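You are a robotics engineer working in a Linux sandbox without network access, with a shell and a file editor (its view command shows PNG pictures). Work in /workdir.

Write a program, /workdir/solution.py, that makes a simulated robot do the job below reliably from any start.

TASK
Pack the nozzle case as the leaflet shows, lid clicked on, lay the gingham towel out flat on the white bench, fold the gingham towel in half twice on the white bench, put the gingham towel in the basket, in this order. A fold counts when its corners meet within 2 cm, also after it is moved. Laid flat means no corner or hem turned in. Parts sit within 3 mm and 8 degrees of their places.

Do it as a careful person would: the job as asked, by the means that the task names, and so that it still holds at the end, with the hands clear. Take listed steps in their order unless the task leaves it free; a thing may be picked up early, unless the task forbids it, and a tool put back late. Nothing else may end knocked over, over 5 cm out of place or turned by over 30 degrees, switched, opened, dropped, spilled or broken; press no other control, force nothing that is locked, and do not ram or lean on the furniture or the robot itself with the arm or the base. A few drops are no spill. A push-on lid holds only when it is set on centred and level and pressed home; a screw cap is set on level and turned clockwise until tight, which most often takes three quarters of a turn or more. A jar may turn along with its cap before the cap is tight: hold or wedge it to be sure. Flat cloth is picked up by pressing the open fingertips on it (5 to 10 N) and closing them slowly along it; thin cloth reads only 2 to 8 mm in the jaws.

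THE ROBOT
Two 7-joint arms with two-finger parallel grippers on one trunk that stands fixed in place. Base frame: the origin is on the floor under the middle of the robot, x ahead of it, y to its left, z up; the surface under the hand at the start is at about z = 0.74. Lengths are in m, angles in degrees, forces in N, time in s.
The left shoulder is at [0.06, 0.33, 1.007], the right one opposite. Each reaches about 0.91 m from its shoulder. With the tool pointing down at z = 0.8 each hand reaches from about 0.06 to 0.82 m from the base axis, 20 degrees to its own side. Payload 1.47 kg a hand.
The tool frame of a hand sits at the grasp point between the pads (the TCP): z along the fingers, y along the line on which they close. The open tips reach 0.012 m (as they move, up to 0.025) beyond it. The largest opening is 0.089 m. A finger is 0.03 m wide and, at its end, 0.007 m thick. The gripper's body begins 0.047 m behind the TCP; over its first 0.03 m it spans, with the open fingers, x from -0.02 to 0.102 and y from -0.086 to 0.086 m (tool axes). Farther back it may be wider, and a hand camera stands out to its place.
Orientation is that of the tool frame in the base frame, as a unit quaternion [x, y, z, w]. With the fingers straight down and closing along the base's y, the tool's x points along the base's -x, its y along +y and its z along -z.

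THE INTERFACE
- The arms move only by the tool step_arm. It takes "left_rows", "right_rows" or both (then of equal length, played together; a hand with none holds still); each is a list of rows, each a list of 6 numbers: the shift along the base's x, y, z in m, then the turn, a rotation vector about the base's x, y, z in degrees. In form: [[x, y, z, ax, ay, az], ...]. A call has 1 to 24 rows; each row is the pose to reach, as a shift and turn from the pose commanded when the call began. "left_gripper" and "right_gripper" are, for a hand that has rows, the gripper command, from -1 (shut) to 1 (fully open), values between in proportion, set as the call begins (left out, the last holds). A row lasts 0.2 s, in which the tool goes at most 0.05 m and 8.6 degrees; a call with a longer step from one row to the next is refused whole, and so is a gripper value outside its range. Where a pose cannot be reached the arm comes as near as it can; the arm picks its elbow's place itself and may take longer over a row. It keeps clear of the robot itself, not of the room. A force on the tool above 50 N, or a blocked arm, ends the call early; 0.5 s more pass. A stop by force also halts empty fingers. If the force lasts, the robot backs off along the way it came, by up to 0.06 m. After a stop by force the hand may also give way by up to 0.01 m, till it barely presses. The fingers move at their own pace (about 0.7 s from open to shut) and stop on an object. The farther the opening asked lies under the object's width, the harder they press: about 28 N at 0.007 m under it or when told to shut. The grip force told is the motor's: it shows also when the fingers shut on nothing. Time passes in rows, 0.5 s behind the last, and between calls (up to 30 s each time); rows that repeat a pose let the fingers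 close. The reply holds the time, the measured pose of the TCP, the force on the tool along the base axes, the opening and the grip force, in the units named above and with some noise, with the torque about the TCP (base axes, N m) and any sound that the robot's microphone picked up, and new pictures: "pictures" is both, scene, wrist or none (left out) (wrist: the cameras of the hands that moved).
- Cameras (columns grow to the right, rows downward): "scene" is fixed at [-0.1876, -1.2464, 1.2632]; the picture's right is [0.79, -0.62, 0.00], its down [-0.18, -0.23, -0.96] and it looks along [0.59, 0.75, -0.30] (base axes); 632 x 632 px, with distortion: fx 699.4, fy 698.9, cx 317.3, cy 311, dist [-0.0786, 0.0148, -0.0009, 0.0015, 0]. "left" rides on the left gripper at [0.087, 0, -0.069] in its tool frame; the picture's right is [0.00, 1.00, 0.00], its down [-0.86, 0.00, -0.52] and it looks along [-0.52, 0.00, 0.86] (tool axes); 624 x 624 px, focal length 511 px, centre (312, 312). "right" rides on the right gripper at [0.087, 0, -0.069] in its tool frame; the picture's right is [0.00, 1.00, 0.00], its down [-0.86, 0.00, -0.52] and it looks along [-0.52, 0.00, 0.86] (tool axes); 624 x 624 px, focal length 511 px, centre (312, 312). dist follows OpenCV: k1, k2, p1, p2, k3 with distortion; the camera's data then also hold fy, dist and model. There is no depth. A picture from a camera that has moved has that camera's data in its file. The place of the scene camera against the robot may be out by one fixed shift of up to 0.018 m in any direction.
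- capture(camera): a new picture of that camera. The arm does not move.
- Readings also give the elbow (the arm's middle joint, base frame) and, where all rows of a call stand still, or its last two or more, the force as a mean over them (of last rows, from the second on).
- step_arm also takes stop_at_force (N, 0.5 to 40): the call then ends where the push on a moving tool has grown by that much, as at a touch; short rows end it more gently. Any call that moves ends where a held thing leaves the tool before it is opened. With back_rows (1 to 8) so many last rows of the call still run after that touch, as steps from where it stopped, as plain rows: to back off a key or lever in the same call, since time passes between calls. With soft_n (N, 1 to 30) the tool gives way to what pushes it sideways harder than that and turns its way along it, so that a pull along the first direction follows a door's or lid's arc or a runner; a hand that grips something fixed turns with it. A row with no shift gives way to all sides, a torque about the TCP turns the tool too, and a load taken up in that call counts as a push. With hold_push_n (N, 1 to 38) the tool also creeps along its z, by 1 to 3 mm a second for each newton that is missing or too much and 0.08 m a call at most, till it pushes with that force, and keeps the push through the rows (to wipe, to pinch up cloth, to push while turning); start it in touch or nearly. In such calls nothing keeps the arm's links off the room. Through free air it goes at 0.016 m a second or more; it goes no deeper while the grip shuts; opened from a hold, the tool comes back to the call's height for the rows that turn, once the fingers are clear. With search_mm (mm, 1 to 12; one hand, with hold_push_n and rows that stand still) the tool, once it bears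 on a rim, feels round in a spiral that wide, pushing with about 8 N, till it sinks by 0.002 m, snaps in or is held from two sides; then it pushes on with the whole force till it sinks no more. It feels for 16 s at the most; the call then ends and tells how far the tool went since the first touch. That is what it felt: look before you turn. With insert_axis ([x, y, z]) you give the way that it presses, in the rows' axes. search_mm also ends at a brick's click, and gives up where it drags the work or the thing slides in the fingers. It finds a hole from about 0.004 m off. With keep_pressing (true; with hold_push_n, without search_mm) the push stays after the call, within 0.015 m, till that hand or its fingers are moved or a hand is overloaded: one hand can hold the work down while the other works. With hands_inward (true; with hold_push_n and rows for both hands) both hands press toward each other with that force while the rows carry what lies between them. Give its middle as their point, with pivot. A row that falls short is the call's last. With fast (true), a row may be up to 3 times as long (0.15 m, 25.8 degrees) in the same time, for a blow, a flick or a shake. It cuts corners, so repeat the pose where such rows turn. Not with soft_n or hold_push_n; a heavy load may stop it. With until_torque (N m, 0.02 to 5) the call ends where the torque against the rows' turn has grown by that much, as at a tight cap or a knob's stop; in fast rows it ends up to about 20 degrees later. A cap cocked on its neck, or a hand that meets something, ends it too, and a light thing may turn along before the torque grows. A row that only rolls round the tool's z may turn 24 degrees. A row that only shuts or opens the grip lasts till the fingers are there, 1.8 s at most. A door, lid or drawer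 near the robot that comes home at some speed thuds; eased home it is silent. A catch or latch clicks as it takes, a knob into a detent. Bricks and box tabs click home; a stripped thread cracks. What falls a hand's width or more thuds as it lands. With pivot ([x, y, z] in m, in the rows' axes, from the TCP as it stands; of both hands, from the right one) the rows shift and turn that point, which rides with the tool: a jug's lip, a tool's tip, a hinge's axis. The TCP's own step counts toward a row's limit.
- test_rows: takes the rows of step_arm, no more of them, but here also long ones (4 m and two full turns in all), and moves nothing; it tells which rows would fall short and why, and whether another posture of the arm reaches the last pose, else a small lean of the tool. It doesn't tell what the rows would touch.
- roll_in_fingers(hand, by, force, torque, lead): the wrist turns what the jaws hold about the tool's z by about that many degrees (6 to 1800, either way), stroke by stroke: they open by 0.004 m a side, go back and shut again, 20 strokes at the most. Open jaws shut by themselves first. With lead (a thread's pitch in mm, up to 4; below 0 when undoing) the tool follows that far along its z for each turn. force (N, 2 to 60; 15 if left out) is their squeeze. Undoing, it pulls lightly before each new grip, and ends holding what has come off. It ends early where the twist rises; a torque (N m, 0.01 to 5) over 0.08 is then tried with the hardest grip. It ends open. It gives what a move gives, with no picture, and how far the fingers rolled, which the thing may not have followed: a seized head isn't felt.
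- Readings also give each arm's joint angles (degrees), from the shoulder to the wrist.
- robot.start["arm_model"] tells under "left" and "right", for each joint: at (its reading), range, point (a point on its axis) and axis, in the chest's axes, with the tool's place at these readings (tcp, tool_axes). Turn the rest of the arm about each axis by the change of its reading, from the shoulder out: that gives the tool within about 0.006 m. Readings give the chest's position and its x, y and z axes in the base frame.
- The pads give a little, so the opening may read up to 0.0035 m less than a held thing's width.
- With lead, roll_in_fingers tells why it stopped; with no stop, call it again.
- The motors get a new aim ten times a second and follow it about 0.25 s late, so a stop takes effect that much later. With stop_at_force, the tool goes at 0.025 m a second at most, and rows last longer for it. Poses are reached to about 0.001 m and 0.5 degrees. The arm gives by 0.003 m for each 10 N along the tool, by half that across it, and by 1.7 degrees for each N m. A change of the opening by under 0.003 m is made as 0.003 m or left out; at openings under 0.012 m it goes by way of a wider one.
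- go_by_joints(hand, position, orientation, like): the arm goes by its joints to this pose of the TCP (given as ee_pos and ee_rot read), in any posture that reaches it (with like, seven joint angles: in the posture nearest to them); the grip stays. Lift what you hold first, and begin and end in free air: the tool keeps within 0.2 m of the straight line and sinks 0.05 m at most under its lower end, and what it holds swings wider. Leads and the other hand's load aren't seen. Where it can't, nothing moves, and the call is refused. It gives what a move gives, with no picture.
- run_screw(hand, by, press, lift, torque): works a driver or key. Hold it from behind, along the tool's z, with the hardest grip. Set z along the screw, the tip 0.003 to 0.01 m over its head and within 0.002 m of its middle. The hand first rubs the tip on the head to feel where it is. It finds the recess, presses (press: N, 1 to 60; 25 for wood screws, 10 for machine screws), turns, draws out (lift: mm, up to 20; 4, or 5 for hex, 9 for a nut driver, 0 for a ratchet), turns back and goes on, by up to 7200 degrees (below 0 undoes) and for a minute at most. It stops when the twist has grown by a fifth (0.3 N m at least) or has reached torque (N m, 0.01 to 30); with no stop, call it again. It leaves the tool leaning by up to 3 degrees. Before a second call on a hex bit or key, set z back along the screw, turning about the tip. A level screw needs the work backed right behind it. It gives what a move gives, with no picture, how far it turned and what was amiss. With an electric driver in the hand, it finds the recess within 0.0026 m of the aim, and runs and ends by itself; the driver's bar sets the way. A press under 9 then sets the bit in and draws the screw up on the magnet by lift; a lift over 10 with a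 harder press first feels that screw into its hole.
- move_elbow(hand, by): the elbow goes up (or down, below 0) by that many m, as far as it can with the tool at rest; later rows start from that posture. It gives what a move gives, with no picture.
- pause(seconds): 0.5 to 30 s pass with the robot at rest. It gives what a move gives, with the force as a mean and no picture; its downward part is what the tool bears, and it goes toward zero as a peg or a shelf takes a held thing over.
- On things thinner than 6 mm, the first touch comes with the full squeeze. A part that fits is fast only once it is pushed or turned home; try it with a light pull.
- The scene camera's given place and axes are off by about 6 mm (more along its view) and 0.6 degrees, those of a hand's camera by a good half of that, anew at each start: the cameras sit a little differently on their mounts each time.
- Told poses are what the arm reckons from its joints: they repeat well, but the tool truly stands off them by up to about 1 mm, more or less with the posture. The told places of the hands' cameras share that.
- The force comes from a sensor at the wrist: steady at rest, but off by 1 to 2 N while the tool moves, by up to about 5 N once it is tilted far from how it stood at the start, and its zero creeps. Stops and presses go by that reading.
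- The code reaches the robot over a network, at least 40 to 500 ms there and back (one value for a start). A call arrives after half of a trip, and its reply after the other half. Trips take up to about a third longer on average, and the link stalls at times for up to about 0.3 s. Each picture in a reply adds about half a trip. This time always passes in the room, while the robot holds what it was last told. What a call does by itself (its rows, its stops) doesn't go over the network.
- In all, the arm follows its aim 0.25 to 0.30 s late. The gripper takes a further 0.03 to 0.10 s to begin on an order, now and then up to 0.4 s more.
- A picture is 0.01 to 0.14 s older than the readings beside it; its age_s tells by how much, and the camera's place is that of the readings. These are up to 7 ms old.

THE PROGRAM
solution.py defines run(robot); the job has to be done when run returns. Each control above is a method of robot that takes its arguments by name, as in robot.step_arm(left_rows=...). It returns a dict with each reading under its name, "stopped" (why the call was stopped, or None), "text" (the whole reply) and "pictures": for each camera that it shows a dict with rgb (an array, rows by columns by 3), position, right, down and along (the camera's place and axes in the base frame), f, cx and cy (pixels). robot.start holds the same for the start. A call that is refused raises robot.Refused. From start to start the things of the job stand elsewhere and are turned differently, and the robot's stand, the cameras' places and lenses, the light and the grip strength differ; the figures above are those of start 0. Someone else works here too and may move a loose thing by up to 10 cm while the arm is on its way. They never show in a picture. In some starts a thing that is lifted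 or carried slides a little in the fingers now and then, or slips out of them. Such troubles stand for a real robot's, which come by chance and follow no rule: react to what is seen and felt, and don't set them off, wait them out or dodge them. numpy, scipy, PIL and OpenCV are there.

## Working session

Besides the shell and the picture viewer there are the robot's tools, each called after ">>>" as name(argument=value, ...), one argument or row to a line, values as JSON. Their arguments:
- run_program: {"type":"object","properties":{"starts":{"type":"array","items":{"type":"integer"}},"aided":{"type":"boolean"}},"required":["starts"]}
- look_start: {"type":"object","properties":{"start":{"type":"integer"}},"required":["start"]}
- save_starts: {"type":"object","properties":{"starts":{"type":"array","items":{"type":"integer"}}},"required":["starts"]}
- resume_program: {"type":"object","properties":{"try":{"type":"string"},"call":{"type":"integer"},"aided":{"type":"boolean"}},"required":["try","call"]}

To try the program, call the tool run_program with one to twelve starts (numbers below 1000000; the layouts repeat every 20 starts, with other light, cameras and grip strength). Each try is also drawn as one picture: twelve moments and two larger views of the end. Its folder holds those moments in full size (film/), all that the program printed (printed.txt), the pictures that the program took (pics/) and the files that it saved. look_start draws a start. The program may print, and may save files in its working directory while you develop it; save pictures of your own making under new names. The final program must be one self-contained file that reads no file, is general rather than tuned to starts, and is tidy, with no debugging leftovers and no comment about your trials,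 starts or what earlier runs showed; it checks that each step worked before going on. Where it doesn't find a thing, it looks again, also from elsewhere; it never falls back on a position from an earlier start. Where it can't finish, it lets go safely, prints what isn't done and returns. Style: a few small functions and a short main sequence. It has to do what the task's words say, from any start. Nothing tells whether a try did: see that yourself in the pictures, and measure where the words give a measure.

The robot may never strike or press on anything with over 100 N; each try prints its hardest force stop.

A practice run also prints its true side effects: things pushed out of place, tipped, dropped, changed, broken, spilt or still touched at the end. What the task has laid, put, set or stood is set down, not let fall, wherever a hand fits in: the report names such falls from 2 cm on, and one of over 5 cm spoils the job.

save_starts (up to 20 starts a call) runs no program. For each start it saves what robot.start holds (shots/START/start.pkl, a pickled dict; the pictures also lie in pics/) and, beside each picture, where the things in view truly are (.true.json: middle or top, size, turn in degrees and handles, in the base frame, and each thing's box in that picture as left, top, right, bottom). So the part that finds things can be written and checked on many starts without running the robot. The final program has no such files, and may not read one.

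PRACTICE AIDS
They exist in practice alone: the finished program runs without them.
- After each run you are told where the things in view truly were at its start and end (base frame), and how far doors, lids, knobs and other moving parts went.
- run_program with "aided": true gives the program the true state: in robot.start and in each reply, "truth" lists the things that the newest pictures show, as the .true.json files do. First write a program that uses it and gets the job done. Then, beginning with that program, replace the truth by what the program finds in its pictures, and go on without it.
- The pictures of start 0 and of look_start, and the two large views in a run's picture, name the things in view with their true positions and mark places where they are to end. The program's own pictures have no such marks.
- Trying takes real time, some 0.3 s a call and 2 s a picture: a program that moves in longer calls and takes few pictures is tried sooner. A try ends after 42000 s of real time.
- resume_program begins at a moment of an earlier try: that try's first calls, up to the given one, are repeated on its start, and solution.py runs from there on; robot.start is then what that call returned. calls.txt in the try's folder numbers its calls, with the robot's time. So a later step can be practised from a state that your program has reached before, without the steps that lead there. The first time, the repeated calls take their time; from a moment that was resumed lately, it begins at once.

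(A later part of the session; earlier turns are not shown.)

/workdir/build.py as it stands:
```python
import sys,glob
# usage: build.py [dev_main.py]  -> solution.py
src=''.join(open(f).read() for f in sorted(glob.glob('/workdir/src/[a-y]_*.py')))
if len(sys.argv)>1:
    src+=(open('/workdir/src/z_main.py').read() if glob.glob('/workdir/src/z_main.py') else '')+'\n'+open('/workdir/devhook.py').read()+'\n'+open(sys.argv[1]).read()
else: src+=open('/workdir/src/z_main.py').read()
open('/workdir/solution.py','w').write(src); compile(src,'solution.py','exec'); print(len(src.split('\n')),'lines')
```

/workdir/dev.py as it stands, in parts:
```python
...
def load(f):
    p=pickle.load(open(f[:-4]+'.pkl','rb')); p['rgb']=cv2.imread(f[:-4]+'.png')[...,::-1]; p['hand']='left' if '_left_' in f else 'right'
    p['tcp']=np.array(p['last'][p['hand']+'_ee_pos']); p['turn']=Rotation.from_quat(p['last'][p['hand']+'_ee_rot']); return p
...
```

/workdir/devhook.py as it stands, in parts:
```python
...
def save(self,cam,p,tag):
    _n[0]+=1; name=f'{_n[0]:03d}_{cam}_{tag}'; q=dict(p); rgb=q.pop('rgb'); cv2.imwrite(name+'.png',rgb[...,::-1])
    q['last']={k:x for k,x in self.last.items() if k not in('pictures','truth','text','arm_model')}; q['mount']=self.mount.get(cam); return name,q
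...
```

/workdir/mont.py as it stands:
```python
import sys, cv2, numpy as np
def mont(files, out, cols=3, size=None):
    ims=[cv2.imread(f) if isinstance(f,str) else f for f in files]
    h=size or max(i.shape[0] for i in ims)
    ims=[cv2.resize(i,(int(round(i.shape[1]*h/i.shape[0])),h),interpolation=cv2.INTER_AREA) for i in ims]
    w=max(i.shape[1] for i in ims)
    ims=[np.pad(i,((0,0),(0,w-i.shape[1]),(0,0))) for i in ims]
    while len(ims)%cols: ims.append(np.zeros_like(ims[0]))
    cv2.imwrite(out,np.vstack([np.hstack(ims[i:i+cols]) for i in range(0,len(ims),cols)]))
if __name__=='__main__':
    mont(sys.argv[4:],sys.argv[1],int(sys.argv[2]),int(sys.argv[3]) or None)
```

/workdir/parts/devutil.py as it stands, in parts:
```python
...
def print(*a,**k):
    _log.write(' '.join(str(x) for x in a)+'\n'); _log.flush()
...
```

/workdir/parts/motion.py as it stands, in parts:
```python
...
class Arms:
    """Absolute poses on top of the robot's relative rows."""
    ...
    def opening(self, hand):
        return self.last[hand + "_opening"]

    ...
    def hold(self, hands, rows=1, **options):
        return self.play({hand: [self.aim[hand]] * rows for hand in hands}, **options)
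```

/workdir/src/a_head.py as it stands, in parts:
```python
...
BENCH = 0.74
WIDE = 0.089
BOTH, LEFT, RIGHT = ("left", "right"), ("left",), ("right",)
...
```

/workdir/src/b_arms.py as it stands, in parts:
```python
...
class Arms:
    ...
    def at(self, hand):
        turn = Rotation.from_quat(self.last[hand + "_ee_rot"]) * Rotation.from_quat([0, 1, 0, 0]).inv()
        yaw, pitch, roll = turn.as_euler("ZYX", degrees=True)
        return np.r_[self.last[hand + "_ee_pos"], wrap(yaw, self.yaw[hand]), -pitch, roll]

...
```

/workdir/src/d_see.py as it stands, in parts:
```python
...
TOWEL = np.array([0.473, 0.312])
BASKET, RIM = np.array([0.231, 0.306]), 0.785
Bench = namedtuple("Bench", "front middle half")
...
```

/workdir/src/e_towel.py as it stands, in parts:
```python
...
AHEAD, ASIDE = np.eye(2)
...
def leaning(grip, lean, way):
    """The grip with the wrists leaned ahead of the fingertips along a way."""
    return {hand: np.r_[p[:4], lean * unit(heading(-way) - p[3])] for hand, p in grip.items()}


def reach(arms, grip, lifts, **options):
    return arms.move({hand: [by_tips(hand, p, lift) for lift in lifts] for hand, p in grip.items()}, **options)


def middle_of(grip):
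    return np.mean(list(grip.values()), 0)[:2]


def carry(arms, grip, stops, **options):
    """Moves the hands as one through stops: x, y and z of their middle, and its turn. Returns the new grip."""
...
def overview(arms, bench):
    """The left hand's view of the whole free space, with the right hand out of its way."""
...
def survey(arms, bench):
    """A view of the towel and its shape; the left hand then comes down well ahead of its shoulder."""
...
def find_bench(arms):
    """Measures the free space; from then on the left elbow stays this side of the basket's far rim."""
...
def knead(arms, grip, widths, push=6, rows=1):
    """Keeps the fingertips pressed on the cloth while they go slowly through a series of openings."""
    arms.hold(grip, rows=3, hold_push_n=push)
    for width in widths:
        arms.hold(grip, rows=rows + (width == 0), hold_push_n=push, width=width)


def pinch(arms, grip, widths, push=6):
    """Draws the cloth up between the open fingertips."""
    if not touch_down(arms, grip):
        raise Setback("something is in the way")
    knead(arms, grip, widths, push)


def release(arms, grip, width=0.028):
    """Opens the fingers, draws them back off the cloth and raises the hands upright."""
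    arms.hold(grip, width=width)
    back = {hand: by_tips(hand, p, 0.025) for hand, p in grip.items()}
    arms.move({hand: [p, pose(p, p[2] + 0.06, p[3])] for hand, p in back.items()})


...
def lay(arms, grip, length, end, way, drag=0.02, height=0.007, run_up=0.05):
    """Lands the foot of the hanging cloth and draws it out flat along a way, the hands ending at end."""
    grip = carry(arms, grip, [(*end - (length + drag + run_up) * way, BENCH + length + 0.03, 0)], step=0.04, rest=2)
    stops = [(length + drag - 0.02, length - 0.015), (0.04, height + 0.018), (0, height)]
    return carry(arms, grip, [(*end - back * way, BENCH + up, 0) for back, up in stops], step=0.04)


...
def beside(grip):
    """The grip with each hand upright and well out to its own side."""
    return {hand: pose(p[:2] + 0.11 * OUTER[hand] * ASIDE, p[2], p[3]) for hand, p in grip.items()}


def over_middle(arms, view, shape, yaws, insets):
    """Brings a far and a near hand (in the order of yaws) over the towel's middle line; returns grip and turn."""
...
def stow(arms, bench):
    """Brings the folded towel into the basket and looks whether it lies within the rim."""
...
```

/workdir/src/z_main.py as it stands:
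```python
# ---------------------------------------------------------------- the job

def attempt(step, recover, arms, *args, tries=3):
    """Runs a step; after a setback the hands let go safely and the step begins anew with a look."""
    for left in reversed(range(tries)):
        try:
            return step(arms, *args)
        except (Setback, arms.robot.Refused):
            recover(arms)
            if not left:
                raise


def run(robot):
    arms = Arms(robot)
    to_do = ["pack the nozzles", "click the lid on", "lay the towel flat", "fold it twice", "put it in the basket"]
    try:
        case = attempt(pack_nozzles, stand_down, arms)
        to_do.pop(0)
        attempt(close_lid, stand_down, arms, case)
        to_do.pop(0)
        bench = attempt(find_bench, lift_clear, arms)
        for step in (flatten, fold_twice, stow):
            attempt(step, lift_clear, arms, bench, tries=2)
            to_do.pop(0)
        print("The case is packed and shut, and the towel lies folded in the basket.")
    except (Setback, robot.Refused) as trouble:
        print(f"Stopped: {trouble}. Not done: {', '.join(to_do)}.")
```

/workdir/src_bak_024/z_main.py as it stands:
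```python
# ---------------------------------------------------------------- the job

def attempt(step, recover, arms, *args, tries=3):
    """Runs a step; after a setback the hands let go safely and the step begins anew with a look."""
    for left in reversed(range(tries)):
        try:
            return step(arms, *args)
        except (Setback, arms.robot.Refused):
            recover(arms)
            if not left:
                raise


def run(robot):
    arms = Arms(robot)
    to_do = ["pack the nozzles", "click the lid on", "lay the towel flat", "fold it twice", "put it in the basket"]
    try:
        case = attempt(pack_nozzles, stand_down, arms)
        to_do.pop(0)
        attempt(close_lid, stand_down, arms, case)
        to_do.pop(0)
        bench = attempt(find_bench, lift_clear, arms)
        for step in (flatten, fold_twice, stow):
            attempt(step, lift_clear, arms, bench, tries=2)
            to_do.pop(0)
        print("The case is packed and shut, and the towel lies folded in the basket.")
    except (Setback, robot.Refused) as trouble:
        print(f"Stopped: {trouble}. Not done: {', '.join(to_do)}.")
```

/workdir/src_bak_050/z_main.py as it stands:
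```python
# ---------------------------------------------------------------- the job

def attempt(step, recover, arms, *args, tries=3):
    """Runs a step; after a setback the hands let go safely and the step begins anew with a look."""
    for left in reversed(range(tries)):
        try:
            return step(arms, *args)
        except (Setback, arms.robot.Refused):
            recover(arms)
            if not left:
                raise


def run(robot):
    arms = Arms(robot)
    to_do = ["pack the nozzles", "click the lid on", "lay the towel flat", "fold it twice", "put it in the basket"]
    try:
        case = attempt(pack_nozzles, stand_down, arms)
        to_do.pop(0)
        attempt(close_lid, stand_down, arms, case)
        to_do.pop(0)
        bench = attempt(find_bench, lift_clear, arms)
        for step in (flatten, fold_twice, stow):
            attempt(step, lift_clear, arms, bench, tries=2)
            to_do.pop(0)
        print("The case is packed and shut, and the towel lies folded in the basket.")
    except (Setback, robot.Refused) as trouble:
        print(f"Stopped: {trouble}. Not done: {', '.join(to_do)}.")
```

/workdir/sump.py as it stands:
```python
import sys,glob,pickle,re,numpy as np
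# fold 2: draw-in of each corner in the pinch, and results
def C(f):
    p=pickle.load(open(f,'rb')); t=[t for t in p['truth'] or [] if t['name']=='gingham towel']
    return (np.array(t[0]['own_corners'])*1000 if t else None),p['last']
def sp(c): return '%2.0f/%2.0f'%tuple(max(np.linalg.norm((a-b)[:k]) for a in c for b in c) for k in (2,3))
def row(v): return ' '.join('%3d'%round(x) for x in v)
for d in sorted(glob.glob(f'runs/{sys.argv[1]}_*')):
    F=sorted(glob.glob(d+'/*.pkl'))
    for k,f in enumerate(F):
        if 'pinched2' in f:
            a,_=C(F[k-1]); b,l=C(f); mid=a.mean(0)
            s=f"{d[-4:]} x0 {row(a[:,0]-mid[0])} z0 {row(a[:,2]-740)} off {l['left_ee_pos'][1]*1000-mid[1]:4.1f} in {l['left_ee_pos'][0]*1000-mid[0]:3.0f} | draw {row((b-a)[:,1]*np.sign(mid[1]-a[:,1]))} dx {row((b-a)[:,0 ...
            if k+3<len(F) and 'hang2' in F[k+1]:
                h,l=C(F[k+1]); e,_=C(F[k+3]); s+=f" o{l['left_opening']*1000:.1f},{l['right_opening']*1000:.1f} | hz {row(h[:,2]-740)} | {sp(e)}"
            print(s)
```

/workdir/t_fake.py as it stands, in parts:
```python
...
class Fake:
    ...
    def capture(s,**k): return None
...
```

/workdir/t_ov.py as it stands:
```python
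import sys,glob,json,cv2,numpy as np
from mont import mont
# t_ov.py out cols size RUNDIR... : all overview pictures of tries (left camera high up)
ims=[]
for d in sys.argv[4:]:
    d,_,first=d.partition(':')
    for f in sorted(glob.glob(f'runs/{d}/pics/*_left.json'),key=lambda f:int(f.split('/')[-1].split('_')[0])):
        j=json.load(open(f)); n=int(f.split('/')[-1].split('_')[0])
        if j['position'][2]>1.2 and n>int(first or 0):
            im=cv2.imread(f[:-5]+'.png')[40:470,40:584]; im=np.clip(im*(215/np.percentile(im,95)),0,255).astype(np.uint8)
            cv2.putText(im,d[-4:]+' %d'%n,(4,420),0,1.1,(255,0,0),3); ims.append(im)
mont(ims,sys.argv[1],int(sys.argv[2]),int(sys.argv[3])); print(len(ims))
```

View /workdir/v/a.png

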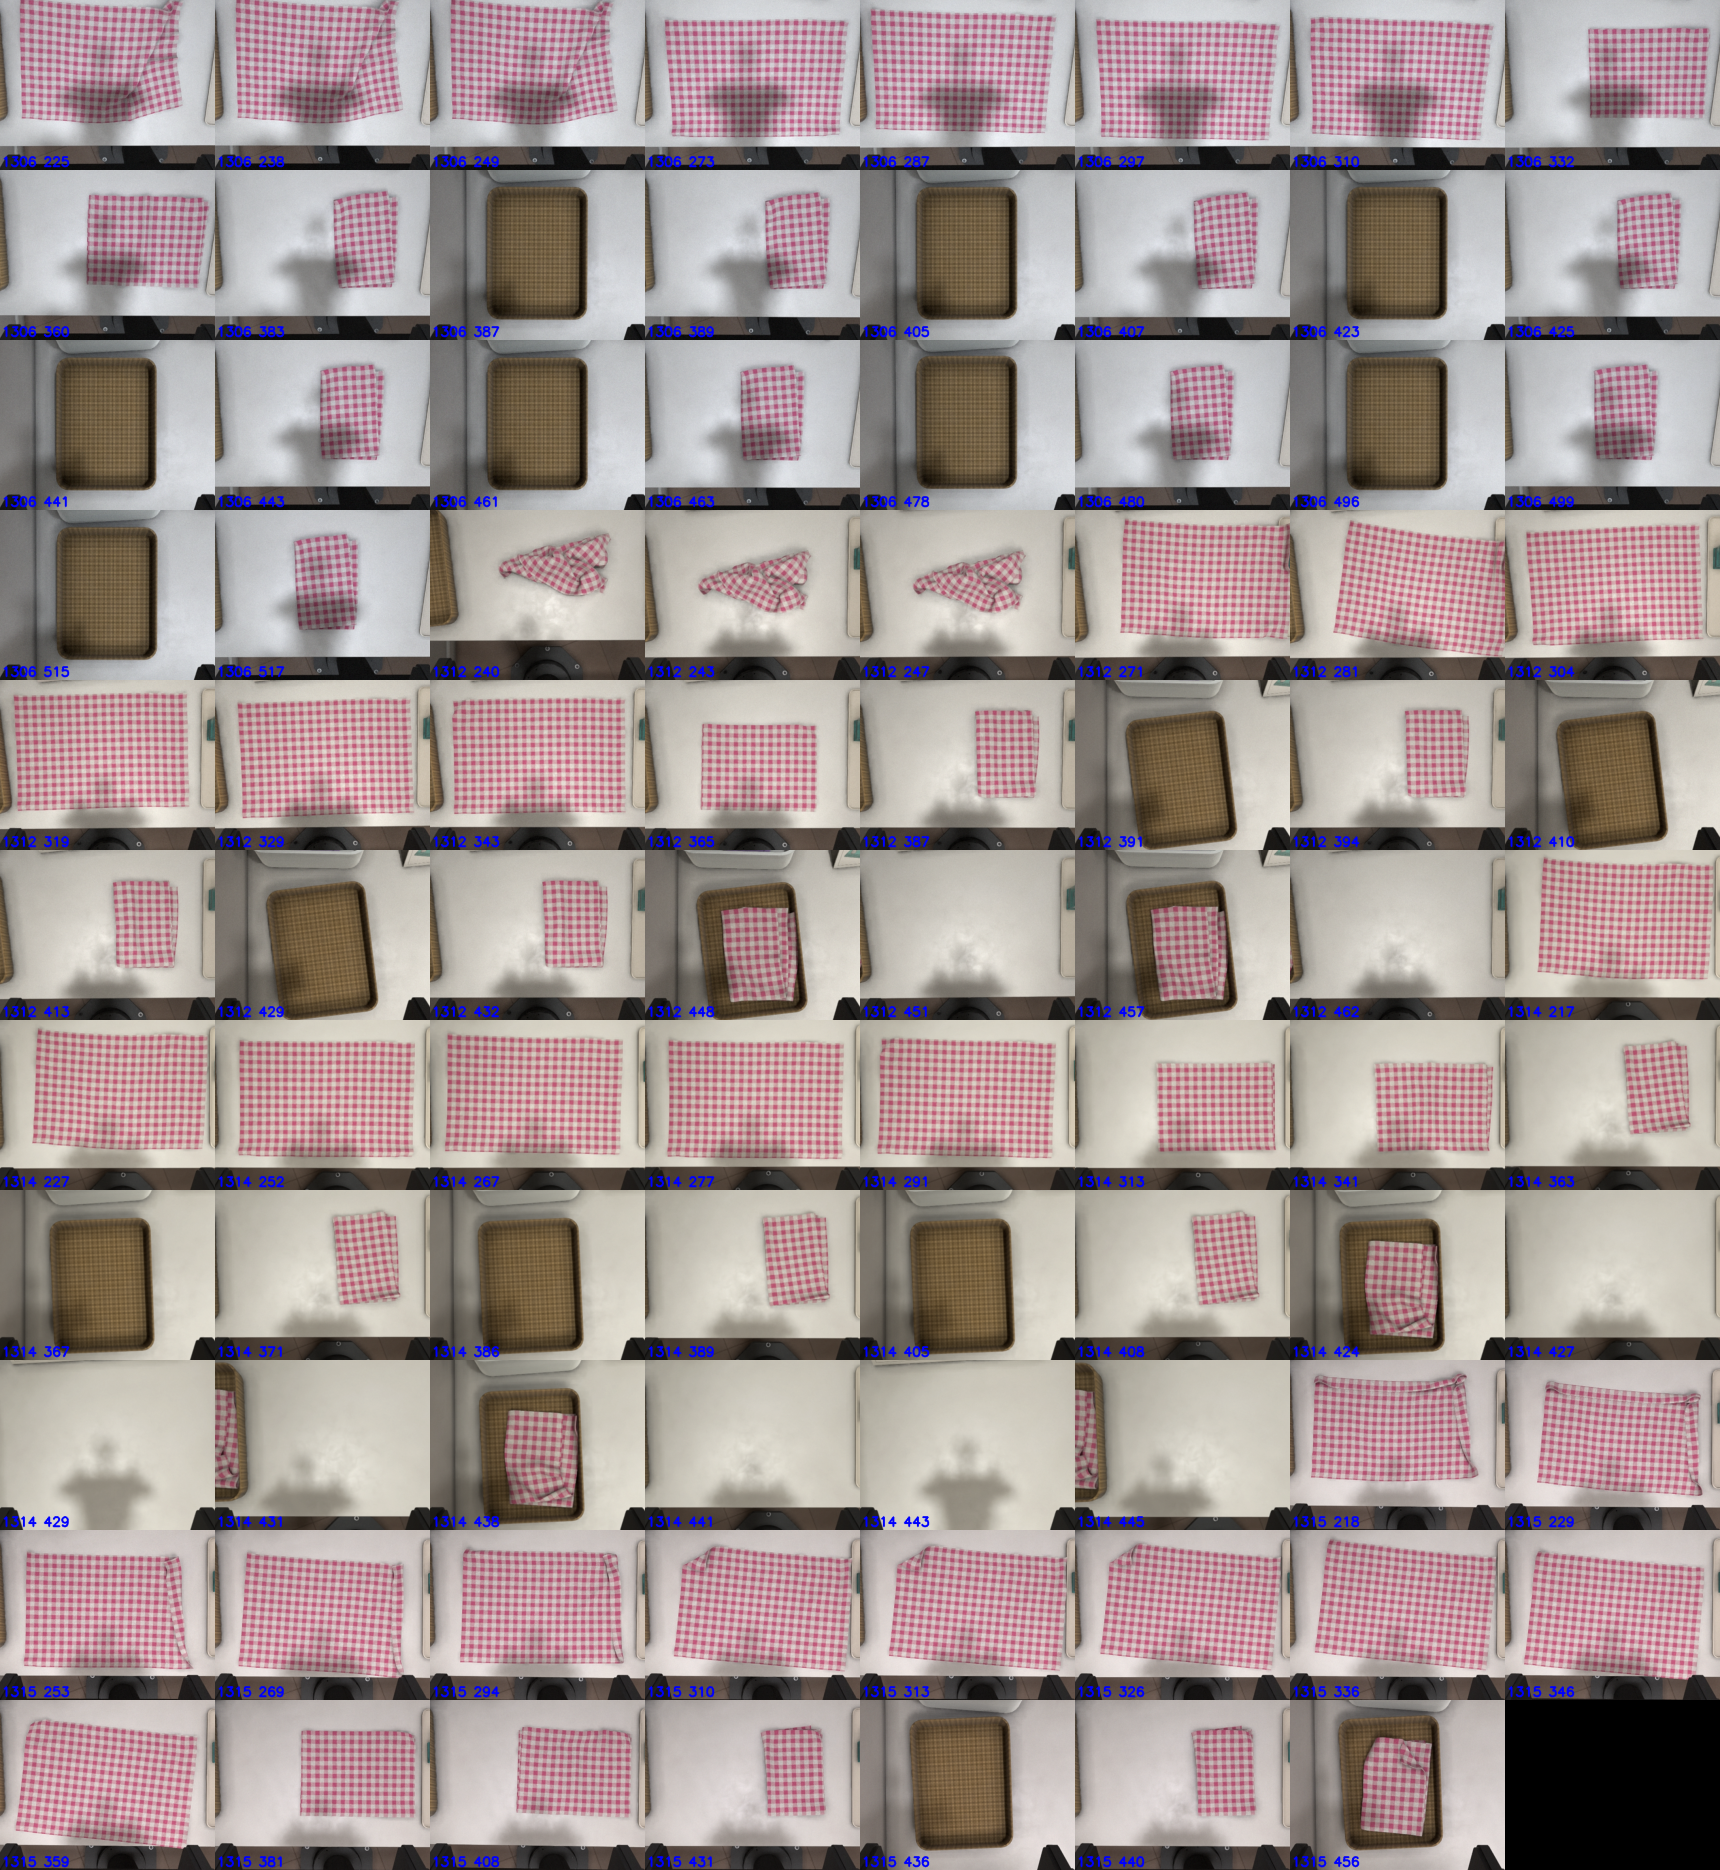

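```bash
cd /workdir; python3 sump.py 050; cat f2var.py; cat t_zoom.py
```

```text
1200 x0   1  -3  -1   2 z0   2   1   1  11 off -1.5 in -27 | draw  15  15  10  10 dx   4   4  -1  -1 o4.8,4.0 | hz  22  19  21  33 |  9/13
1202 x0   4  -1  -2  -1 z0   2   2   3   6 off -0.5 in -26 | draw  16  16  13  13 dx   4   5   0   0 o4.0,2.4 | hz  24  23  20  35 | 22/23
1204 x0   4   2  -4  -2 z0   2   1   4  13 off  1.2 in -26 | draw  15  15  12  12 dx   4   3   2   1 o3.6,2.5 | hz  27  25  25  40 | 18/21
1206 x0   3   1  -5   2 z0   2   1   5   7 off -0.4 in -26 | draw  17  18  14  13 dx   5   6   2   0 o3.1,2.4 | hz  27  25  24  43 | 16/17
1207 x0   2   4  -4  -2 z0   2   2   4   9 off -0.1 in -26 | draw  17  16  13  14 dx   6   5   2   2 o4.7,2.1 | hz  20  22  22  33 |  9/13
1210 x0   6   0  -4  -2 z0   1   1   2   7 off  0.1 in -26 | draw  17  16  10  11 dx   5   6   1  -1 o4.3,2.7 | hz  22  23  22  34 | 11/14
1211 x0   3  -1  -2   0 z0   2   2   6   7 off  0.0 in -26 | draw  17  18  14  14 dx   4   4   1   1 o4.1,1.9 | hz  25  24  22  33 | 12/14
1214 x0   5   6  -1  -9 z0   1   2  18  11 off -1.9 in -29 | draw   7  12  14  13 dx   0   0   6   6
1214 x0   0   2   2  -6 z0   1   2  20  11 off -1.5 in -30 | draw  12  11  14  16 dx   2   1   8   7 o6.4,2.9 | hz  22  39  23  23 | 16/21
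1216 x0   7  -2  -2  -2 z0   9   9   1  12 off  1.6 in -24 | draw  15  16  16  17 dx   4   6   2   1 o3.6,2.3 | hz  25  11  35  37 | 40/40
1217 x0   4  -3  -1   0 z0   1   1   3   9 off -1.1 in -26 | draw  16  16  10  10 dx   4   5   0   0
1217 x0   1  -3   2  -1 z0   1   1   3   6 off -1.5 in -32 | draw  14  13   5   4 dx   3   4  -1  -2 o4.0,4.4 | hz  25  21  21  34 | 15/15
1218 x0   4  -2  -4   2 z0   8   6   5   9 off -1.4 in -25 | draw  17  17  12  12 dx   7   8   2   0 o3.2,2.4 | hz  21  22  21  36 |  9/13
N=[0]
def snap(arms,tag):
    N[0]+=1; p=arms.robot.capture(camera='left')['pictures']['left']; cv2.imwrite('w%02d_%s.png'%(N[0],tag),p['rgb'][...,::-1])
def shut(arms,grip,widths,push=8,ease=True,see=False):
    arms.hold(grip, rows=3, hold_push_n=push)
    for w in widths:
        if see: snap(arms,'%.0f'%(arms.opening('left')*1000))
        arms.hold(grip, rows=1, hold_push_n=push, width=w)
    if see: snap(arms,'%.0f'%(arms.opening('left')*1000))
    if ease: arms.hold(grip,rows=4,hold_push_n=2); arms.hold(grip,rows=2,width=0)
    if see: snap(arms,'shut')
def fold2(arms,bench,view,shape,v):
    length=TOWEL[1]/2-0.02; see=v.get('see')
    grip,turn=over_middle(arms,view,shape,{"left":0 if see else 180,"right":360 if see else 180},v.get('insets',(0.03,0.011)))
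    grip={h:p+[0,v.get('off',0)/1000,0,0,0,0] for h,p in grip.items()}
    touch_down(arms,grip); shut(arms,grip,(.035,.026,.017),see=see)
    tell(arms,'pinched')
    for up in (.01,.02,.05,.09):
        reach(arms,grip,[up],step=0.02); tell(arms,'up%.0f'%(up*1000)); snap(arms,'up')
    grip=carry(arms,grip,[(*middle_of(grip),BENCH+length+0.035,-turn)],step=0.035,rest=2); tell(arms,'hang'); snap(arms,'hang')
import sys,glob,pickle,cv2,numpy as np
from mont import mont
# out cols files... : crop scene pictures around the towel
def crop(f,size=400):
    p=pickle.load(open(f[:-4]+'.pkl','rb')); im=cv2.imread(f)
    t=[t for t in p['truth'] or [] if t['name']=='gingham towel']
    P=np.array(t[0]['own_corners']+[p['last'][h+'_ee_pos'] for h in ('left','right') if p['last'][h+'_opening']<0.02])
    q=(P-p['position'])@np.array([p['right'],p['down'],p['along']]).T; q=p['f']*q[:,:2]/q[:,2:]+[p['cx'],p['cy']]
    c=(q.max(0)+q.min(0))/2; h=(q.max(0)-q.min(0)).max()/2+22; s=size/(2*h)
    im=cv2.warpAffine(im,np.array([[s,0,size/2-s*c[0]],[0,s,size/2-s*c[1]]]),(size,size),flags=cv2.INTER_CUBIC)
    im=np.clip(im*(215/np.percentile(im,95)),0,255).astype(np.uint8)
    cv2.putText(im,f.split('/')[1][-3:]+' '+f.split('_')[-1][:-4],(4,size-8),0,0.6,(255,0,0),2); return im
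if __name__=='__main__': mont([crop(f) for f in sys.argv[3:]],sys.argv[1],int(sys.argv[2]))
```

```bash
cd /workdir && ls runs/050_start1216/pics | grep png | tr '\n' ' ' | cut -c300-1100; echo; grep -n "LOOK\|STEP" runs/050_start1216/log.txt | cut -c1-60 | sed -n 30,50p; sed -n 255,268p runs/050_start1216/calls.txt | tr '\n' ';'; head -3 runs/050_start1216/calls.txt; cut -d' ' -f4 runs/060_start1301/calls.txt | sort | uniq -c; grep -n "pinched2" -B14 -A6 runs/050_start1217/log.txt | cut -c1-230 | head -60
```

```text
ght.png 118_right.png 120_right.png 127_right.png 136_right.png 138_right.png 145_right.png 153_right.png 155_right.png 157_right.png 160_right.png 166_right.png 185_left.png 188_left.png 191_left.png 195_left.png 195_right.png 217_left.png 228_left.png 231_left.png 231_right.png 253_left.png 269_left.png 272_left.png 283_left.png 289_left.png 289_right.png 296_scene.png 300_scene.png 302_scene.png 307_left.png 311_left.png 311_right.png 319_scene.png 325_scene.png 327_scene.png 332_left.png 336_left.png 339_left.png 342_left.png 355_left.png 359_left.png 363_left.png 375_left.png 378_left.png 382_left.png 394_left.png 397_left.png 400_left.png 407_scene.png 409_scene.png 411_scene.png 418_left.png 422_left.png 

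220:LOOK 028_right_look_around t= 178.5 real=237 mountq 0.92
223:LOOK 029_right_close_lid t= 182.9 real=241 mountq 0.92
230:LOOK 030_right_align_lid t= 190.9 real=253 mountq 0.92
247:LOOK 031_left_overview t= 217.2 real=297 mountq 0.92
260:LOOK 032_left_overview t= 220.9 real=301 mountq 0.92
262:STEP flatten 220.9
264:LOOK 033_left_overview t= 224.4 real=305 mountq 0.92
289:LOOK 034_left_overview t= 272.7 real=562 mountq 0.92
300:LOOK 035_left_overview t= 293.5 real=592 mountq 0.92
326:LOOK 036_left_overview t= 333.7 real=711 mountq 0.92
343:LOOK 037_left_overview t= 363.6 real=776 mountq 0.92
358:LOOK 038_left_overview t= 387.8 real=825 mountq 0.92
362:STEP fold_once 390.8
387:LOOK 042_left_overview t= 433.7 real=936 mountq 0.92
391:STEP fold_again 435.9
419:LOOK 046_left_overview t= 475.3 real=1082 mountq 0.92
423:STEP stow 477.6
426:LOOK 047_left_look_around t= 482.9 real=1088 mountq 0.92
429:LOOK 048_left_overview t= 487.2 real=1091 mountq 0.92
447:LOOK 049_left_look_around t= 510.2 real=1120 mountq 0.92
451:LOOK 050_left_overview t= 515.8 real=1124 mountq 0.92
255 413.7 s step_arm;256 418.4 s step_arm;257 421.0 s step_arm;258 421.1 s capture;259 424.0 s step_arm;260 424.1 s capture;261 425.3 s step_arm;262 427.8 s step_arm;263 431.9 s step_arm;264 432.9 s move_elbow;265 433.7 s step_arm;266 435.9 s step_arm;267 439.1 s step_arm;268 440.4 s step_arm;1 5.7 s step_arm
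2 6.9 s step_arm
3 7.7 s step_arm
      7 move_elbow
    415 step_arm
389-    479.9 l[0.4951, 0.2301, 0.9497]y180 F[0.4, -0.3, -0.2] o88.8 e[0.1, 0.32, 1.3]   
390-STATE fold1 [313, 237, 316, 237] [1, 5, 4, 3] 0.511
391-STEP fold_again 479.9
392-    482.7 l[0.5507, 0.1109, 0.8999]y180 F[0.5, -0.2, -0.4] o42.8 e[0.18, 0.27, 1.27] r[0.3558, -0.1079, 0.8998]y180 F[0.2, 0.0, -0.7] o43.3 e[0.04, -0.33, 1.3] w0.043  
393-    484.8 l[0.5514, 0.0023, 0.8501]y180 F[0.5, -0.2, -0.5] o42.8 e[0.21, 0.21, 1.24] r[0.3539, 0.0038, 0.8498]y180 F[0.3, 0.2, 0.0] o43.3 e[0.12, -0.28, 1.29] w0.043  
394-  > weave_shift (  [0.5512 0.0021]) = [0.001 0.001]
395-  > weave_shift (  [0.3551 0.0031]) = [0.001 0.001]
396-    487.1 l[0.5519, 0.0049, 0.8156]y180 F[0.3, 0.0, 0.0] o42.8 e[0.22, 0.21, 1.23] r[0.3566, 0.0024, 0.8173]y180 F[0.3, 0.2, -0.3] o43.3 e[0.13, -0.26, 1.29]   
397-    489.9 l[0.552, 0.0045, 0.7697]y180 F[0.3, -0.2, -0.3] o42.8 e[0.24, 0.2, 1.21] r[0.3557, 0.0024, 0.7685]y180 F[0.7, 0.1, -0.2] o43.3 e[0.16, -0.24, 1.27]  {'stop_at_force': 4} 
398-  > touch_down ( {l:[  0.5522   0.0046   0.745  179.7179   0.       0.    ] r:[  0.3561   0.0026   0.745  179.7179   0.       0.    ]}) = True
399-    491.2 l[0.5535, 0.0033, 0.766]y180 F[-0.9, 0.5, 6.7] o43.3 e[0.24, 0.2, 1.2] r[0.3569, 0.0037, 0.7653]y180 F[-0.5, -1.2, 9.4] o43.7 e[0.16, -0.24, 1.27]  {'hold_push_n': 8} 
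400-    492.4 l[0.5542, 0.0031, 0.7668]y180 F[-1.0, 0.5, 8.3] o35.7 e[0.24, 0.2, 1.21] r[0.3575, 0.0039, 0.7662]y179 F[-0.3, -0.9, 9.4] o34.4 e[0.16, -0.24, 1.27] w0.035 {'hold_push_n': 8} 
401-    493.6 l[0.5548, 0.0024, 0.7672]y180 F[-0.8, -0.1, 8.9] o26.5 e[0.24, 0.2, 1.21] r[0.3579, 0.0045, 0.7668]y180 F[0.7, 0.2, 8.1] o25.6 e[0.16, -0.24, 1.27] w0.026 {'hold_push_n': 8} 
402-    494.7 l[0.555, 0.0031, 0.7675]y180 F[0.1, 0.3, 8.0] o16.8 e[0.24, 0.2, 1.2] r[0.3582, 0.0042, 0.7669]y180 F[1.9, -0.5, 7.8] o16.4 e[0.16, -0.24, 1.27] w0.017 {'hold_push_n': 8} 
403:SCENE 043_scene_pinched2
404-     TRUE towel [[0.589, 0.144, 0.741], [0.583, 0.147, 0.741], [0.58, -0.143, 0.743], [0.581, -0.143, 0.749]] top 0.759 open 0.47
405-    496.6 l[0.5538, 0.0038, 0.7676]y180 F[0.1, -0.8, 3.0] o16.4 e[0.24, 0.2, 1.2] r[0.3571, 0.0032, 0.7669]y180 F[1.8, 0.1, 2.5] o16.0 e[0.16, -0.24, 1.27]  {'hold_push_n': 2} 
406-    502.6 l[0.5534, 0.0037, 0.7673]y180 F[-0.2, -0.4, 2.5] o4.4 e[0.24, 0.2, 1.21] r[0.3561, 0.0026, 0.7666]y180 F[1.3, -0.1, 2.1] o3.6 e[0.16, -0.24, 1.27] w0.000  
407-    504.3 l[0.5512, 0.0052, 0.7882]y180 F[0.1, 0.0, -0.3] o2.7 e[0.23, 0.2, 1.22] r[0.3558, 0.0027, 0.7886]y180 F[0.4, 0.2, -1.1] o3.6 e[0.15, -0.25, 1.28]   
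408-    505.5 l[0.552, 0.0049, 0.7699]y180 F[0.2, 0.2, 0.4] o2.7 e[0.24, 0.2, 1.21] r[0.3561, 0.0027, 0.7691]y180 F[0.5, -0.2, -0.6] o3.6 e[0.16, -0.24, 1.27]   
409-    506.8 l[0.5532, 0.0038, 0.7677]y180 F[-1.4, 1.0, 7.7] o2.7 e[0.24, 0.2, 1.21] r[0.357, 0.0036, 0.7664]y180 F[-1.0, -1.7, 9.4] o3.6 e[0.16, -0.24, 1.27]  {'hold_push_n': 8} 
--
425-    526.0 l[0.4945, 0.2284, 0.9504]y180 F[0.4, 0.2, -0.5] o88.8 e[0.09, 0.33, 1.3]   
426-STATE fold2miss [311, 234, 293, 236] [3, 8, 7, 4] 0.495
427-STEP fold_again 526.0
428-    528.7 l[0.5585, 0.1146, 0.8993]y180 F[-0.1, -0.1, -0.3] o43.3 e[0.18, 0.25, 1.27] r[0.3633, -0.1073, 0.8993]y180 F[0.2, 0.2, -0.3] o42.8 e[0.04, -0.33, 1.3] w0.043  
429-    530.2 l[0.556, 0.003, 0.8492]y180 F[0.1, 0.4, -0.4] o43.3 e[0.21, 0.2, 1.23] r[0.3629, 0.0037, 0.8495]y180 F[0.6, 0.3, -0.3] o42.8 e[0.12, -0.27, 1.29] w0.043  
430-  > weave_shift (  [0.5572 0.0038]) = [-0.003  0.001]
431-  > weave_shift (  [0.3631 0.0035]) = [0.002 0.001]
432-    533.3 l[0.5536, 0.0064, 0.8169]y180 F[0.0, 0.0, -0.6] o42.8 e[0.21, 0.2, 1.22] r[0.3646, 0.0025, 0.8164]y180 F[0.2, 0.2, -0.5] o42.8 e[0.14, -0.26, 1.28]   
433-    536.1 l[0.5547, 0.0065, 0.7696]y180 F[-0.1, 0.0, -0.1] o43.3 e[0.23, 0.19, 1.2] r[0.3659, 0.0031, 0.7698]y180 F[0.3, 0.1, -0.3] o42.8 e[0.17, -0.25, 1.27]  {'stop_at_force': 4} 
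434-  > touch_down ( {l:[  0.5542   0.0063   0.745  180.1037   0.       0.    ] r:[  0.3651   0.003    0.745  180.1037   0.       0.    ]}) = True
435-    537.4 l[0.5559, 0.0059, 0.7659]y180 F[-1.6, 0.9, 6.9] o43.3 e[0.23, 0.19, 1.2] r[0.3672, 0.0046, 0.7655]y180 F[-0.8, -0.4, 9.4] o43.3 e[0.17, -0.24, 1.27]  {'hold_push_n': 8} 
436-    538.6 l[0.5567, 0.0052, 0.7667]y180 F[-0.6, 0.2, 8.6] o34.9 e[0.23, 0.19, 1.2] r[0.3678, 0.0049, 0.766]y180 F[-0.7, -0.7, 8.6] o35.7 e[0.17, -0.24, 1.27] w0.035 {'hold_push_n': 8} 
437-    539.7 l[0.5575, 0.0056, 0.7673]y180 F[-0.7, 0.9, 8.8] o25.6 e[0.23, 0.19, 1.2] r[0.3682, 0.0042, 0.7666]y180 F[0.2, -1.4, 8.6] o26.0 e[0.17, -0.25, 1.27] w0.026 {'hold_push_n': 8} 
438-    540.9 l[0.5572, 0.0058, 0.7675]y180 F[0.7, 0.3, 7.8] o16.8 e[0.23, 0.19, 1.21] r[0.368, 0.0041, 0.7668]y180 F[0.9, -1.1, 8.7] o16.4 e[0.17, -0.25, 1.27] w0.017 {'hold_push_n': 8} 
439:SCENE 045_scene_pinched2
440-     TRUE towel [[0.593, 0.138, 0.741], [0.59, 0.14, 0.741], [0.59, -0.131, 0.743], [0.586, -0.136, 0.746]] top 0.759 open 0.47
441-    542.7 l[0.5561, 0.0061, 0.7679]y180 F[0.7, 0.1, 3.0] o16.4 e[0.23, 0.19, 1.2] r[0.367, 0.0037, 0.767]y180 F[0.5, 0.8, 3.0] o16.0 e[0.17, -0.25, 1.27]  {'hold_push_n': 2} 
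442-    544.5 l[0.5552, 0.0063, 0.7676]y180 F[0.2, -0.6, 2.0] o4.4 e[0.23, 0.19, 1.2] r[0.3665, 0.0034, 0.7666]y180 F[1.1, 0.4, 1.9] o4.4 e[0.17, -0.25, 1.27] w0.000  
443-    545.6 l[0.5535, 0.0069, 0.788]y180 F[-0.1, -0.1, -0.4] o4.4 e[0.22, 0.19, 1.21] r[0.3648, 0.0022, 0.7884]y180 F[0.6, -0.1, -0.5] o4.4 e[0.16, -0.26, 1.28]   
444-    548.1 l[0.5541, 0.0058, 0.9342]y180 F[-0.3, 0.1, -0.5] o4.4 e[0.19, 0.22, 1.25] r[0.365, 0.0033, 0.9351]y180 F[0.8, -0.2, -0.8] o4.4 e[0.09, -0.3, 1.3]   
445-    550.7 l[0.58, -0.1367, 0.9235]y180 F[-0.8, 0.1, -0.6] o4.0 e[0.24, 0.23, 1.22] r[0.3906, -0.139, 0.9243]y180 F[0.9, 0.5, -0.7] o4.4 e[0.15, -0.26, 1.28]   
```

```bash
cd /workdir && cat > callof.py <<'E'
import sys,glob
# callof.py RUNDIR pic... : the call that took that picture
N=sorted({int(f.split('/')[-1].split('_')[0]) for f in glob.glob(f'runs/{sys.argv[1]}/pics/*.png')}); C=[l.split() for l in open(f'runs/{sys.argv[1]}/calls.txt')]
for p in sys.argv[2:]:
    c=int(p)-N.index(int(p)); print(sys.argv[1],p,'->',c,' '.join(' '.join(x) for x in C[c-2:c+2]))
E
python3 callof.py 050_start1216 307; python3 callof.py 060_start1301 308; python3 callof.py 060_start1306 332;python3 callof.py 060_start1312 365;python3 callof.py 060_start1314 313; python3 callof.py 060_start1313 257
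cat > m_f3.py <<'E'
import json
def truth(arms,tag):
    r=arms.robot.capture(camera='scene'); name,q=save(arms,'scene',r['pictures']['scene'],tag); q['truth']=r.get('truth'); pickle.dump(q,open(name+'.pkl','wb'))
    T=[t for t in r.get('truth') or [] if t['name']=='gingham towel']
    return (np.array(T[0]['own_corners'])*1000,T[0]['top_z']*1000-740) if T else (np.zeros((4,3)),0)
REF=[None]
def tell(arms,tag,rel=False):
    C,top=truth(arms,tag); R=(C-(REF[0] if rel else C.mean(0))).round().astype(int)
    if REF[0] is None: REF[0]=C
    print(tag,'' if rel else '%.0f/%.0f'%tuple(max(np.linalg.norm((a-b)[:k]) for a in C for b in C) for k in (2,3)),'y',*R[:,1],'x',*R[:,0],'z',*(C[:,2]-740).round().astype(int),'t%.0f'%top,'o',*['%.1f'%(arms.opening(h)*1000) for h in BOTH])
exec(open('/workdir/f3var.py').read())
def run(robot):
    Q=json.load(open('/workdir/queue.json')); v=Q.pop(0); json.dump(Q,open('/workdir/queue.json','w')); print(v)
    arms=Arms(robot); arms.yaw={'left':180,'right':180}
    arms.hold(BOTH,width=WIDE); arms.hold(BOTH,pictures='wrist'); arms.view('left'); arms.view('right')
    bench=Bench(*v['bench']) if 'bench' in v else None
    if bench is None:
        view=overview(arms,Bench(*v.get('guess',(arms.at('left')[0]-.19,arms.at('left')[1],.25)))); bench=find_bench(arms); print('bench',*['%.4f'%x for x in bench])
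    arms.elbow_limit=bench.middle+bench.half+BASKET[0]-.06
    try: experiment(arms,bench,v)
    except Setback as e: print('SETBACK',e)
E
cat > f3var.py <<'E'
def deep_pinch(arms,grip,v):
    pinch(arms,grip,v.get('first',(.035,.026,.017)),8)
    tell(arms,'stage1',True)
    if v.get('second'):
        reach(arms,grip,[v.get('up',.003)],step=.01)
        arms.hold(grip,rows=2,width=v['second'][0])
        tell(arms,'opened',True)
        reach(arms,grip,[0],step=.005)
        knead(arms,grip,v['second'][1:],8)
    if v.get('ease',1): arms.hold(BOTH,rows=4,hold_push_n=2); arms.hold(BOTH,rows=2,width=0)
    tell(arms,'shut',True)
def experiment(arms,bench,v):
    view,shape=survey(arms,bench); tell(arms,'once')
    length=TOWEL[1]/2-v.get('short',0.02)
    grip,turn=over_middle(arms,view,shape,{"left":180,"right":180},v.get('insets',(0.03,0.011)))
    grip={h:p+[0,v.get('off',0)/1000,0,0,0,0] for h,p in grip.items()}
    deep_pinch(arms,grip,v)
    grip=carry(arms,grip,[(*middle_of(grip),BENCH+length+0.035,-turn)],step=0.035,rest=2); tell(arms,'hang')
    end=np.array([bench.front+0.19,bench.middle-bench.half+length+0.08])
    grip=lay(arms,leaning(grip,v.get('lean',45),ASIDE),length,end,ASIDE,drag=0.04,height=v.get('height',0.012),run_up=0.025)
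    release(arms,grip,0.02); reach(arms,beside(grip),[0.12]); tell(arms,'laid')
    if v.get('stow'): stow(arms,bench); tell(arms,'basket')
    else: survey(arms,bench)
E
cat > q3.py <<'E'
import json,sys
Q=json.load(open('/workdir/queue.json'))
json.dump(Q+[eval('dict('+a+')') for a in sys.argv[1:]],open('/workdir/queue.json','w'))
E
echo '[]' > queue.json; python3 q3.py "second=(.054,.042,.03,.018),short=.034,stow=1" "stow=0"; python3 build.py m_f3.py
```

```text
050_start1216 307 -> 261 260 424.1 s capture 261 425.3 s step_arm 262 427.8 s step_arm 263 431.9 s step_arm
060_start1301 308 -> 265 264 444.0 s step_arm 265 444.9 s step_arm 266 447.0 s step_arm 267 449.9 s step_arm
060_start1306 332 -> 283 282 495.7 s step_arm 283 498.7 s step_arm 284 499.8 s step_arm 285 502.4 s step_arm
060_start1312 365 -> 319 318 508.5 s step_arm 319 511.5 s step_arm 320 514.5 s step_arm 321 516.6 s step_arm
060_start1314 313 -> 269 268 471.8 s move_elbow 269 472.7 s step_arm 270 475.7 s step_arm 271 478.3 s step_arm
060_start1313 257 -> 218 217 324.8 s step_arm 218 326.4 s move_elbow 219 327.2 s step_arm 220 329.6 s step_arm
1150 lines
```

```bash
cd /workdir && python3 - <<'E'
s=open('m_f3.py').read()
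s=s.replace("view=overview(arms,Bench(*v.get('guess',(arms.at('left')[0]-.19,arms.at('left')[1],.25)))); bench=find_bench(arms)","bench=find_bench(arms)")
open('m_f3.py','w').write(s)
E
python3 build.py m_f3.py
```

```text
1150 lines
```

>>> resume_program(
  try="060_start1312",
  call=319,
  aided=true,
)

```text
start 1312: the program ran to its end; ended at 682 s after 113 calls; force stops 0; side effects: none; picture: runs/061_start1312/film.png
truly, at the start (base frame, m): nozzle case middle [0.605, -0.347, 0.76], turned -91.0 degrees; large piping nozzle middle [0.521, -0.281, 0.764], turned -91.0 degrees; large piping nozzle middle [0.455, -0.323, 0.764], turned -91.0 degrees; large piping nozzle middle [0.52, -0.367, 0.764], turned -91.0 degrees; large piping nozzle middle [0.454, -0.409, 0.764], turned -91.0 degrees; small piping nozzle middle [0.456, -0.28, 0.759], turned -91.0 degrees; small piping nozzle middle [0.52, -0.324, 0.759], turned -91.0 degrees; small piping nozzle middle [0.455, -0.366, 0.759], turned -91.0 degrees; small piping nozzle middle [0.519, -0.41, 0.759], turned -91.0 degrees; nozzle case lid middle [0.69, -0.348, 0.769], turned -91.0 degrees; gingham towel middle [0.554, -0.027, 0.762], its own corners [[0.541, -0.003, 0.741], [0.623, -0.15, 0.745], [0.474, -0.132, 0.741], [0.517, 0.143, 0.761]], 21% lying open; white bench top [0.696, -0.005, 0.74], turned -90.0 degrees; basket top [0.534, 0.402, 0.745], turned -83.0 degrees; draining tray middle [0.565, -0.346, 0.744], turned -91.0 degrees
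truly, at the end (base frame, m): nozzle case middle [0.612, -0.346, 0.76], turned -92.0 degrees; large piping nozzle middle [0.625, -0.291, 0.776], turned -92.0 degrees; large piping nozzle middle [0.623, -0.366, 0.776], turned -89.0 degrees; large piping nozzle middle [0.624, -0.327, 0.776], turned -90.0 degrees; large piping nozzle middle [0.622, -0.401, 0.776], turned -89.0 degrees; small piping nozzle middle [0.597, -0.364, 0.771], turned -89.0 degrees; small piping nozzle middle [0.598, -0.327, 0.771], turned -89.0 degrees; small piping nozzle middle [0.596, -0.4, 0.771], turned -100.0 degrees; small piping nozzle middle [0.6, -0.29, 0.771], turned -91.0 degrees; nozzle case lid middle [0.612, -0.346, 0.776], turned -92.0 degrees; gingham towel middle [0.515, -0.106, 0.751], its own corners [[0.664, -0.097, 0.741], [0.5, -0.017, 0.741], [0.558, -0.129, 0.741], [0.632, -0.187, 0.742]], 25% lying open; white bench top [0.696, -0.005, 0.74], turned -90.0 degrees; basket top [0.534, 0.402, 0.745], turned -83.0 degrees; draining tray middle [0.562, -0.346, 0.744], turned -91.0 degrees; nozzle leaflet middle [0.863, -0.004, 0.873], turned -85.0 degrees; basket middle [0.534, 0.402, 0.762], turned -83.0 degrees
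{'second': [0.054, 0.042, 0.03, 0.018], 'short': 0.034, 'stow': 1}
bench 0.3500 0.0115 0.2550
once 315/315 y 156 158 -157 -157 x 4 3 -5 -3 z 2 1 1 7 t12 o 88.8 88.8
stage1  y -15 -15 12 13 x 4 4 2 1 z 2 1 1 6 t21 o 15.1 16.5
opened  y -2 -1 3 3 x -4 -3 0 -2 z 3 1 1 6 t12 o 54.3 53.7
shut  y -24 -20 19 19 x -1 0 -1 -3 z 3 1 1 7 t25 o 11.6 11.6
hang 148/148 y 24 72 -76 -19 x 48 -30 -37 20 z 31 1 1 16 t176 o 11.6 3.5
laid 212/212 y 9 90 -24 -74 x 76 -90 -30 45 z 1 1 1 1 t34 o 20.0 19.7
SETBACK the towel does not come along
```

>>> resume_program(
  try="060_start1312",
  call=319,
  aided=true,
)

```text
start 1312: the program ran to its end; ended at 572 s after 35 calls; force stops 0; side effects: none; picture: runs/062_start1312/film.png
truly, at the start (base frame, m): nozzle case middle [0.605, -0.347, 0.76], turned -91.0 degrees; large piping nozzle middle [0.521, -0.281, 0.764], turned -91.0 degrees; large piping nozzle middle [0.455, -0.323, 0.764], turned -91.0 degrees; large piping nozzle middle [0.52, -0.367, 0.764], turned -91.0 degrees; large piping nozzle middle [0.454, -0.409, 0.764], turned -91.0 degrees; small piping nozzle middle [0.456, -0.28, 0.759], turned -91.0 degrees; small piping nozzle middle [0.52, -0.324, 0.759], turned -91.0 degrees; small piping nozzle middle [0.455, -0.366, 0.759], turned -91.0 degrees; small piping nozzle middle [0.519, -0.41, 0.759], turned -91.0 degrees; nozzle case lid middle [0.69, -0.348, 0.769], turned -91.0 degrees; gingham towel middle [0.554, -0.027, 0.762], its own corners [[0.541, -0.003, 0.741], [0.623, -0.15, 0.745], [0.474, -0.132, 0.741], [0.517, 0.143, 0.761]], 21% lying open; white bench top [0.696, -0.005, 0.74], turned -90.0 degrees; basket top [0.534, 0.402, 0.745], turned -83.0 degrees; draining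 tray middle [0.565, -0.346, 0.744], turned -91.0 degrees
truly, at the end (base frame, m): nozzle case middle [0.612, -0.346, 0.76], turned -92.0 degrees; large piping nozzle middle [0.625, -0.291, 0.776], turned -92.0 degrees; large piping nozzle middle [0.623, -0.366, 0.776], turned -89.0 degrees; large piping nozzle middle [0.624, -0.327, 0.776], turned -90.0 degrees; large piping nozzle middle [0.622, -0.401, 0.776], turned -89.0 degrees; small piping nozzle middle [0.597, -0.364, 0.771], turned -89.0 degrees; small piping nozzle middle [0.598, -0.327, 0.771], turned -89.0 degrees; small piping nozzle middle [0.596, -0.4, 0.771], turned -100.0 degrees; small piping nozzle middle [0.6, -0.29, 0.771], turned -91.0 degrees; nozzle case lid middle [0.612, -0.346, 0.776], turned -92.0 degrees; gingham towel middle [0.505, -0.108, 0.75], its own corners [[0.656, -0.165, 0.743], [0.448, -0.041, 0.741], [0.57, -0.176, 0.741], [0.662, -0.161, 0.747]], 30% lying open; white bench top [0.696, -0.005, 0.74], turned -90.0 degrees; basket top [0.534, 0.402, 0.745], turned -83.0 degrees; draining tray middle [0.562, -0.346, 0.744], turned -91.0 degrees; basket middle [0.534, 0.402, 0.762], turned -83.0 degrees; nozzle leaflet middle [0.863, -0.004, 0.873], turned -85.0 degrees
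{'stow': 0}
bench 0.3493 0.0125 0.2545
once 315/315 y 156 158 -157 -157 x 4 3 -5 -3 z 2 1 1 7 t12 o 88.8 88.8
stage1  y -16 -15 12 13 x 5 5 5 3 z 2 1 1 7 t19 o 14.3 17.3
shut  y -21 -16 16 16 x 1 1 8 5 z 2 1 1 7 t24 o 5.9 2.7
hang 198/198 y 4 102 -92 -12 x 54 -73 -34 52 z 24 1 1 27 t182 o 2.4 2.4
laid 245/245 y -29 95 -40 -25 x 72 -136 -14 78 z 3 1 1 7 t49 o 20.5 19.7
```

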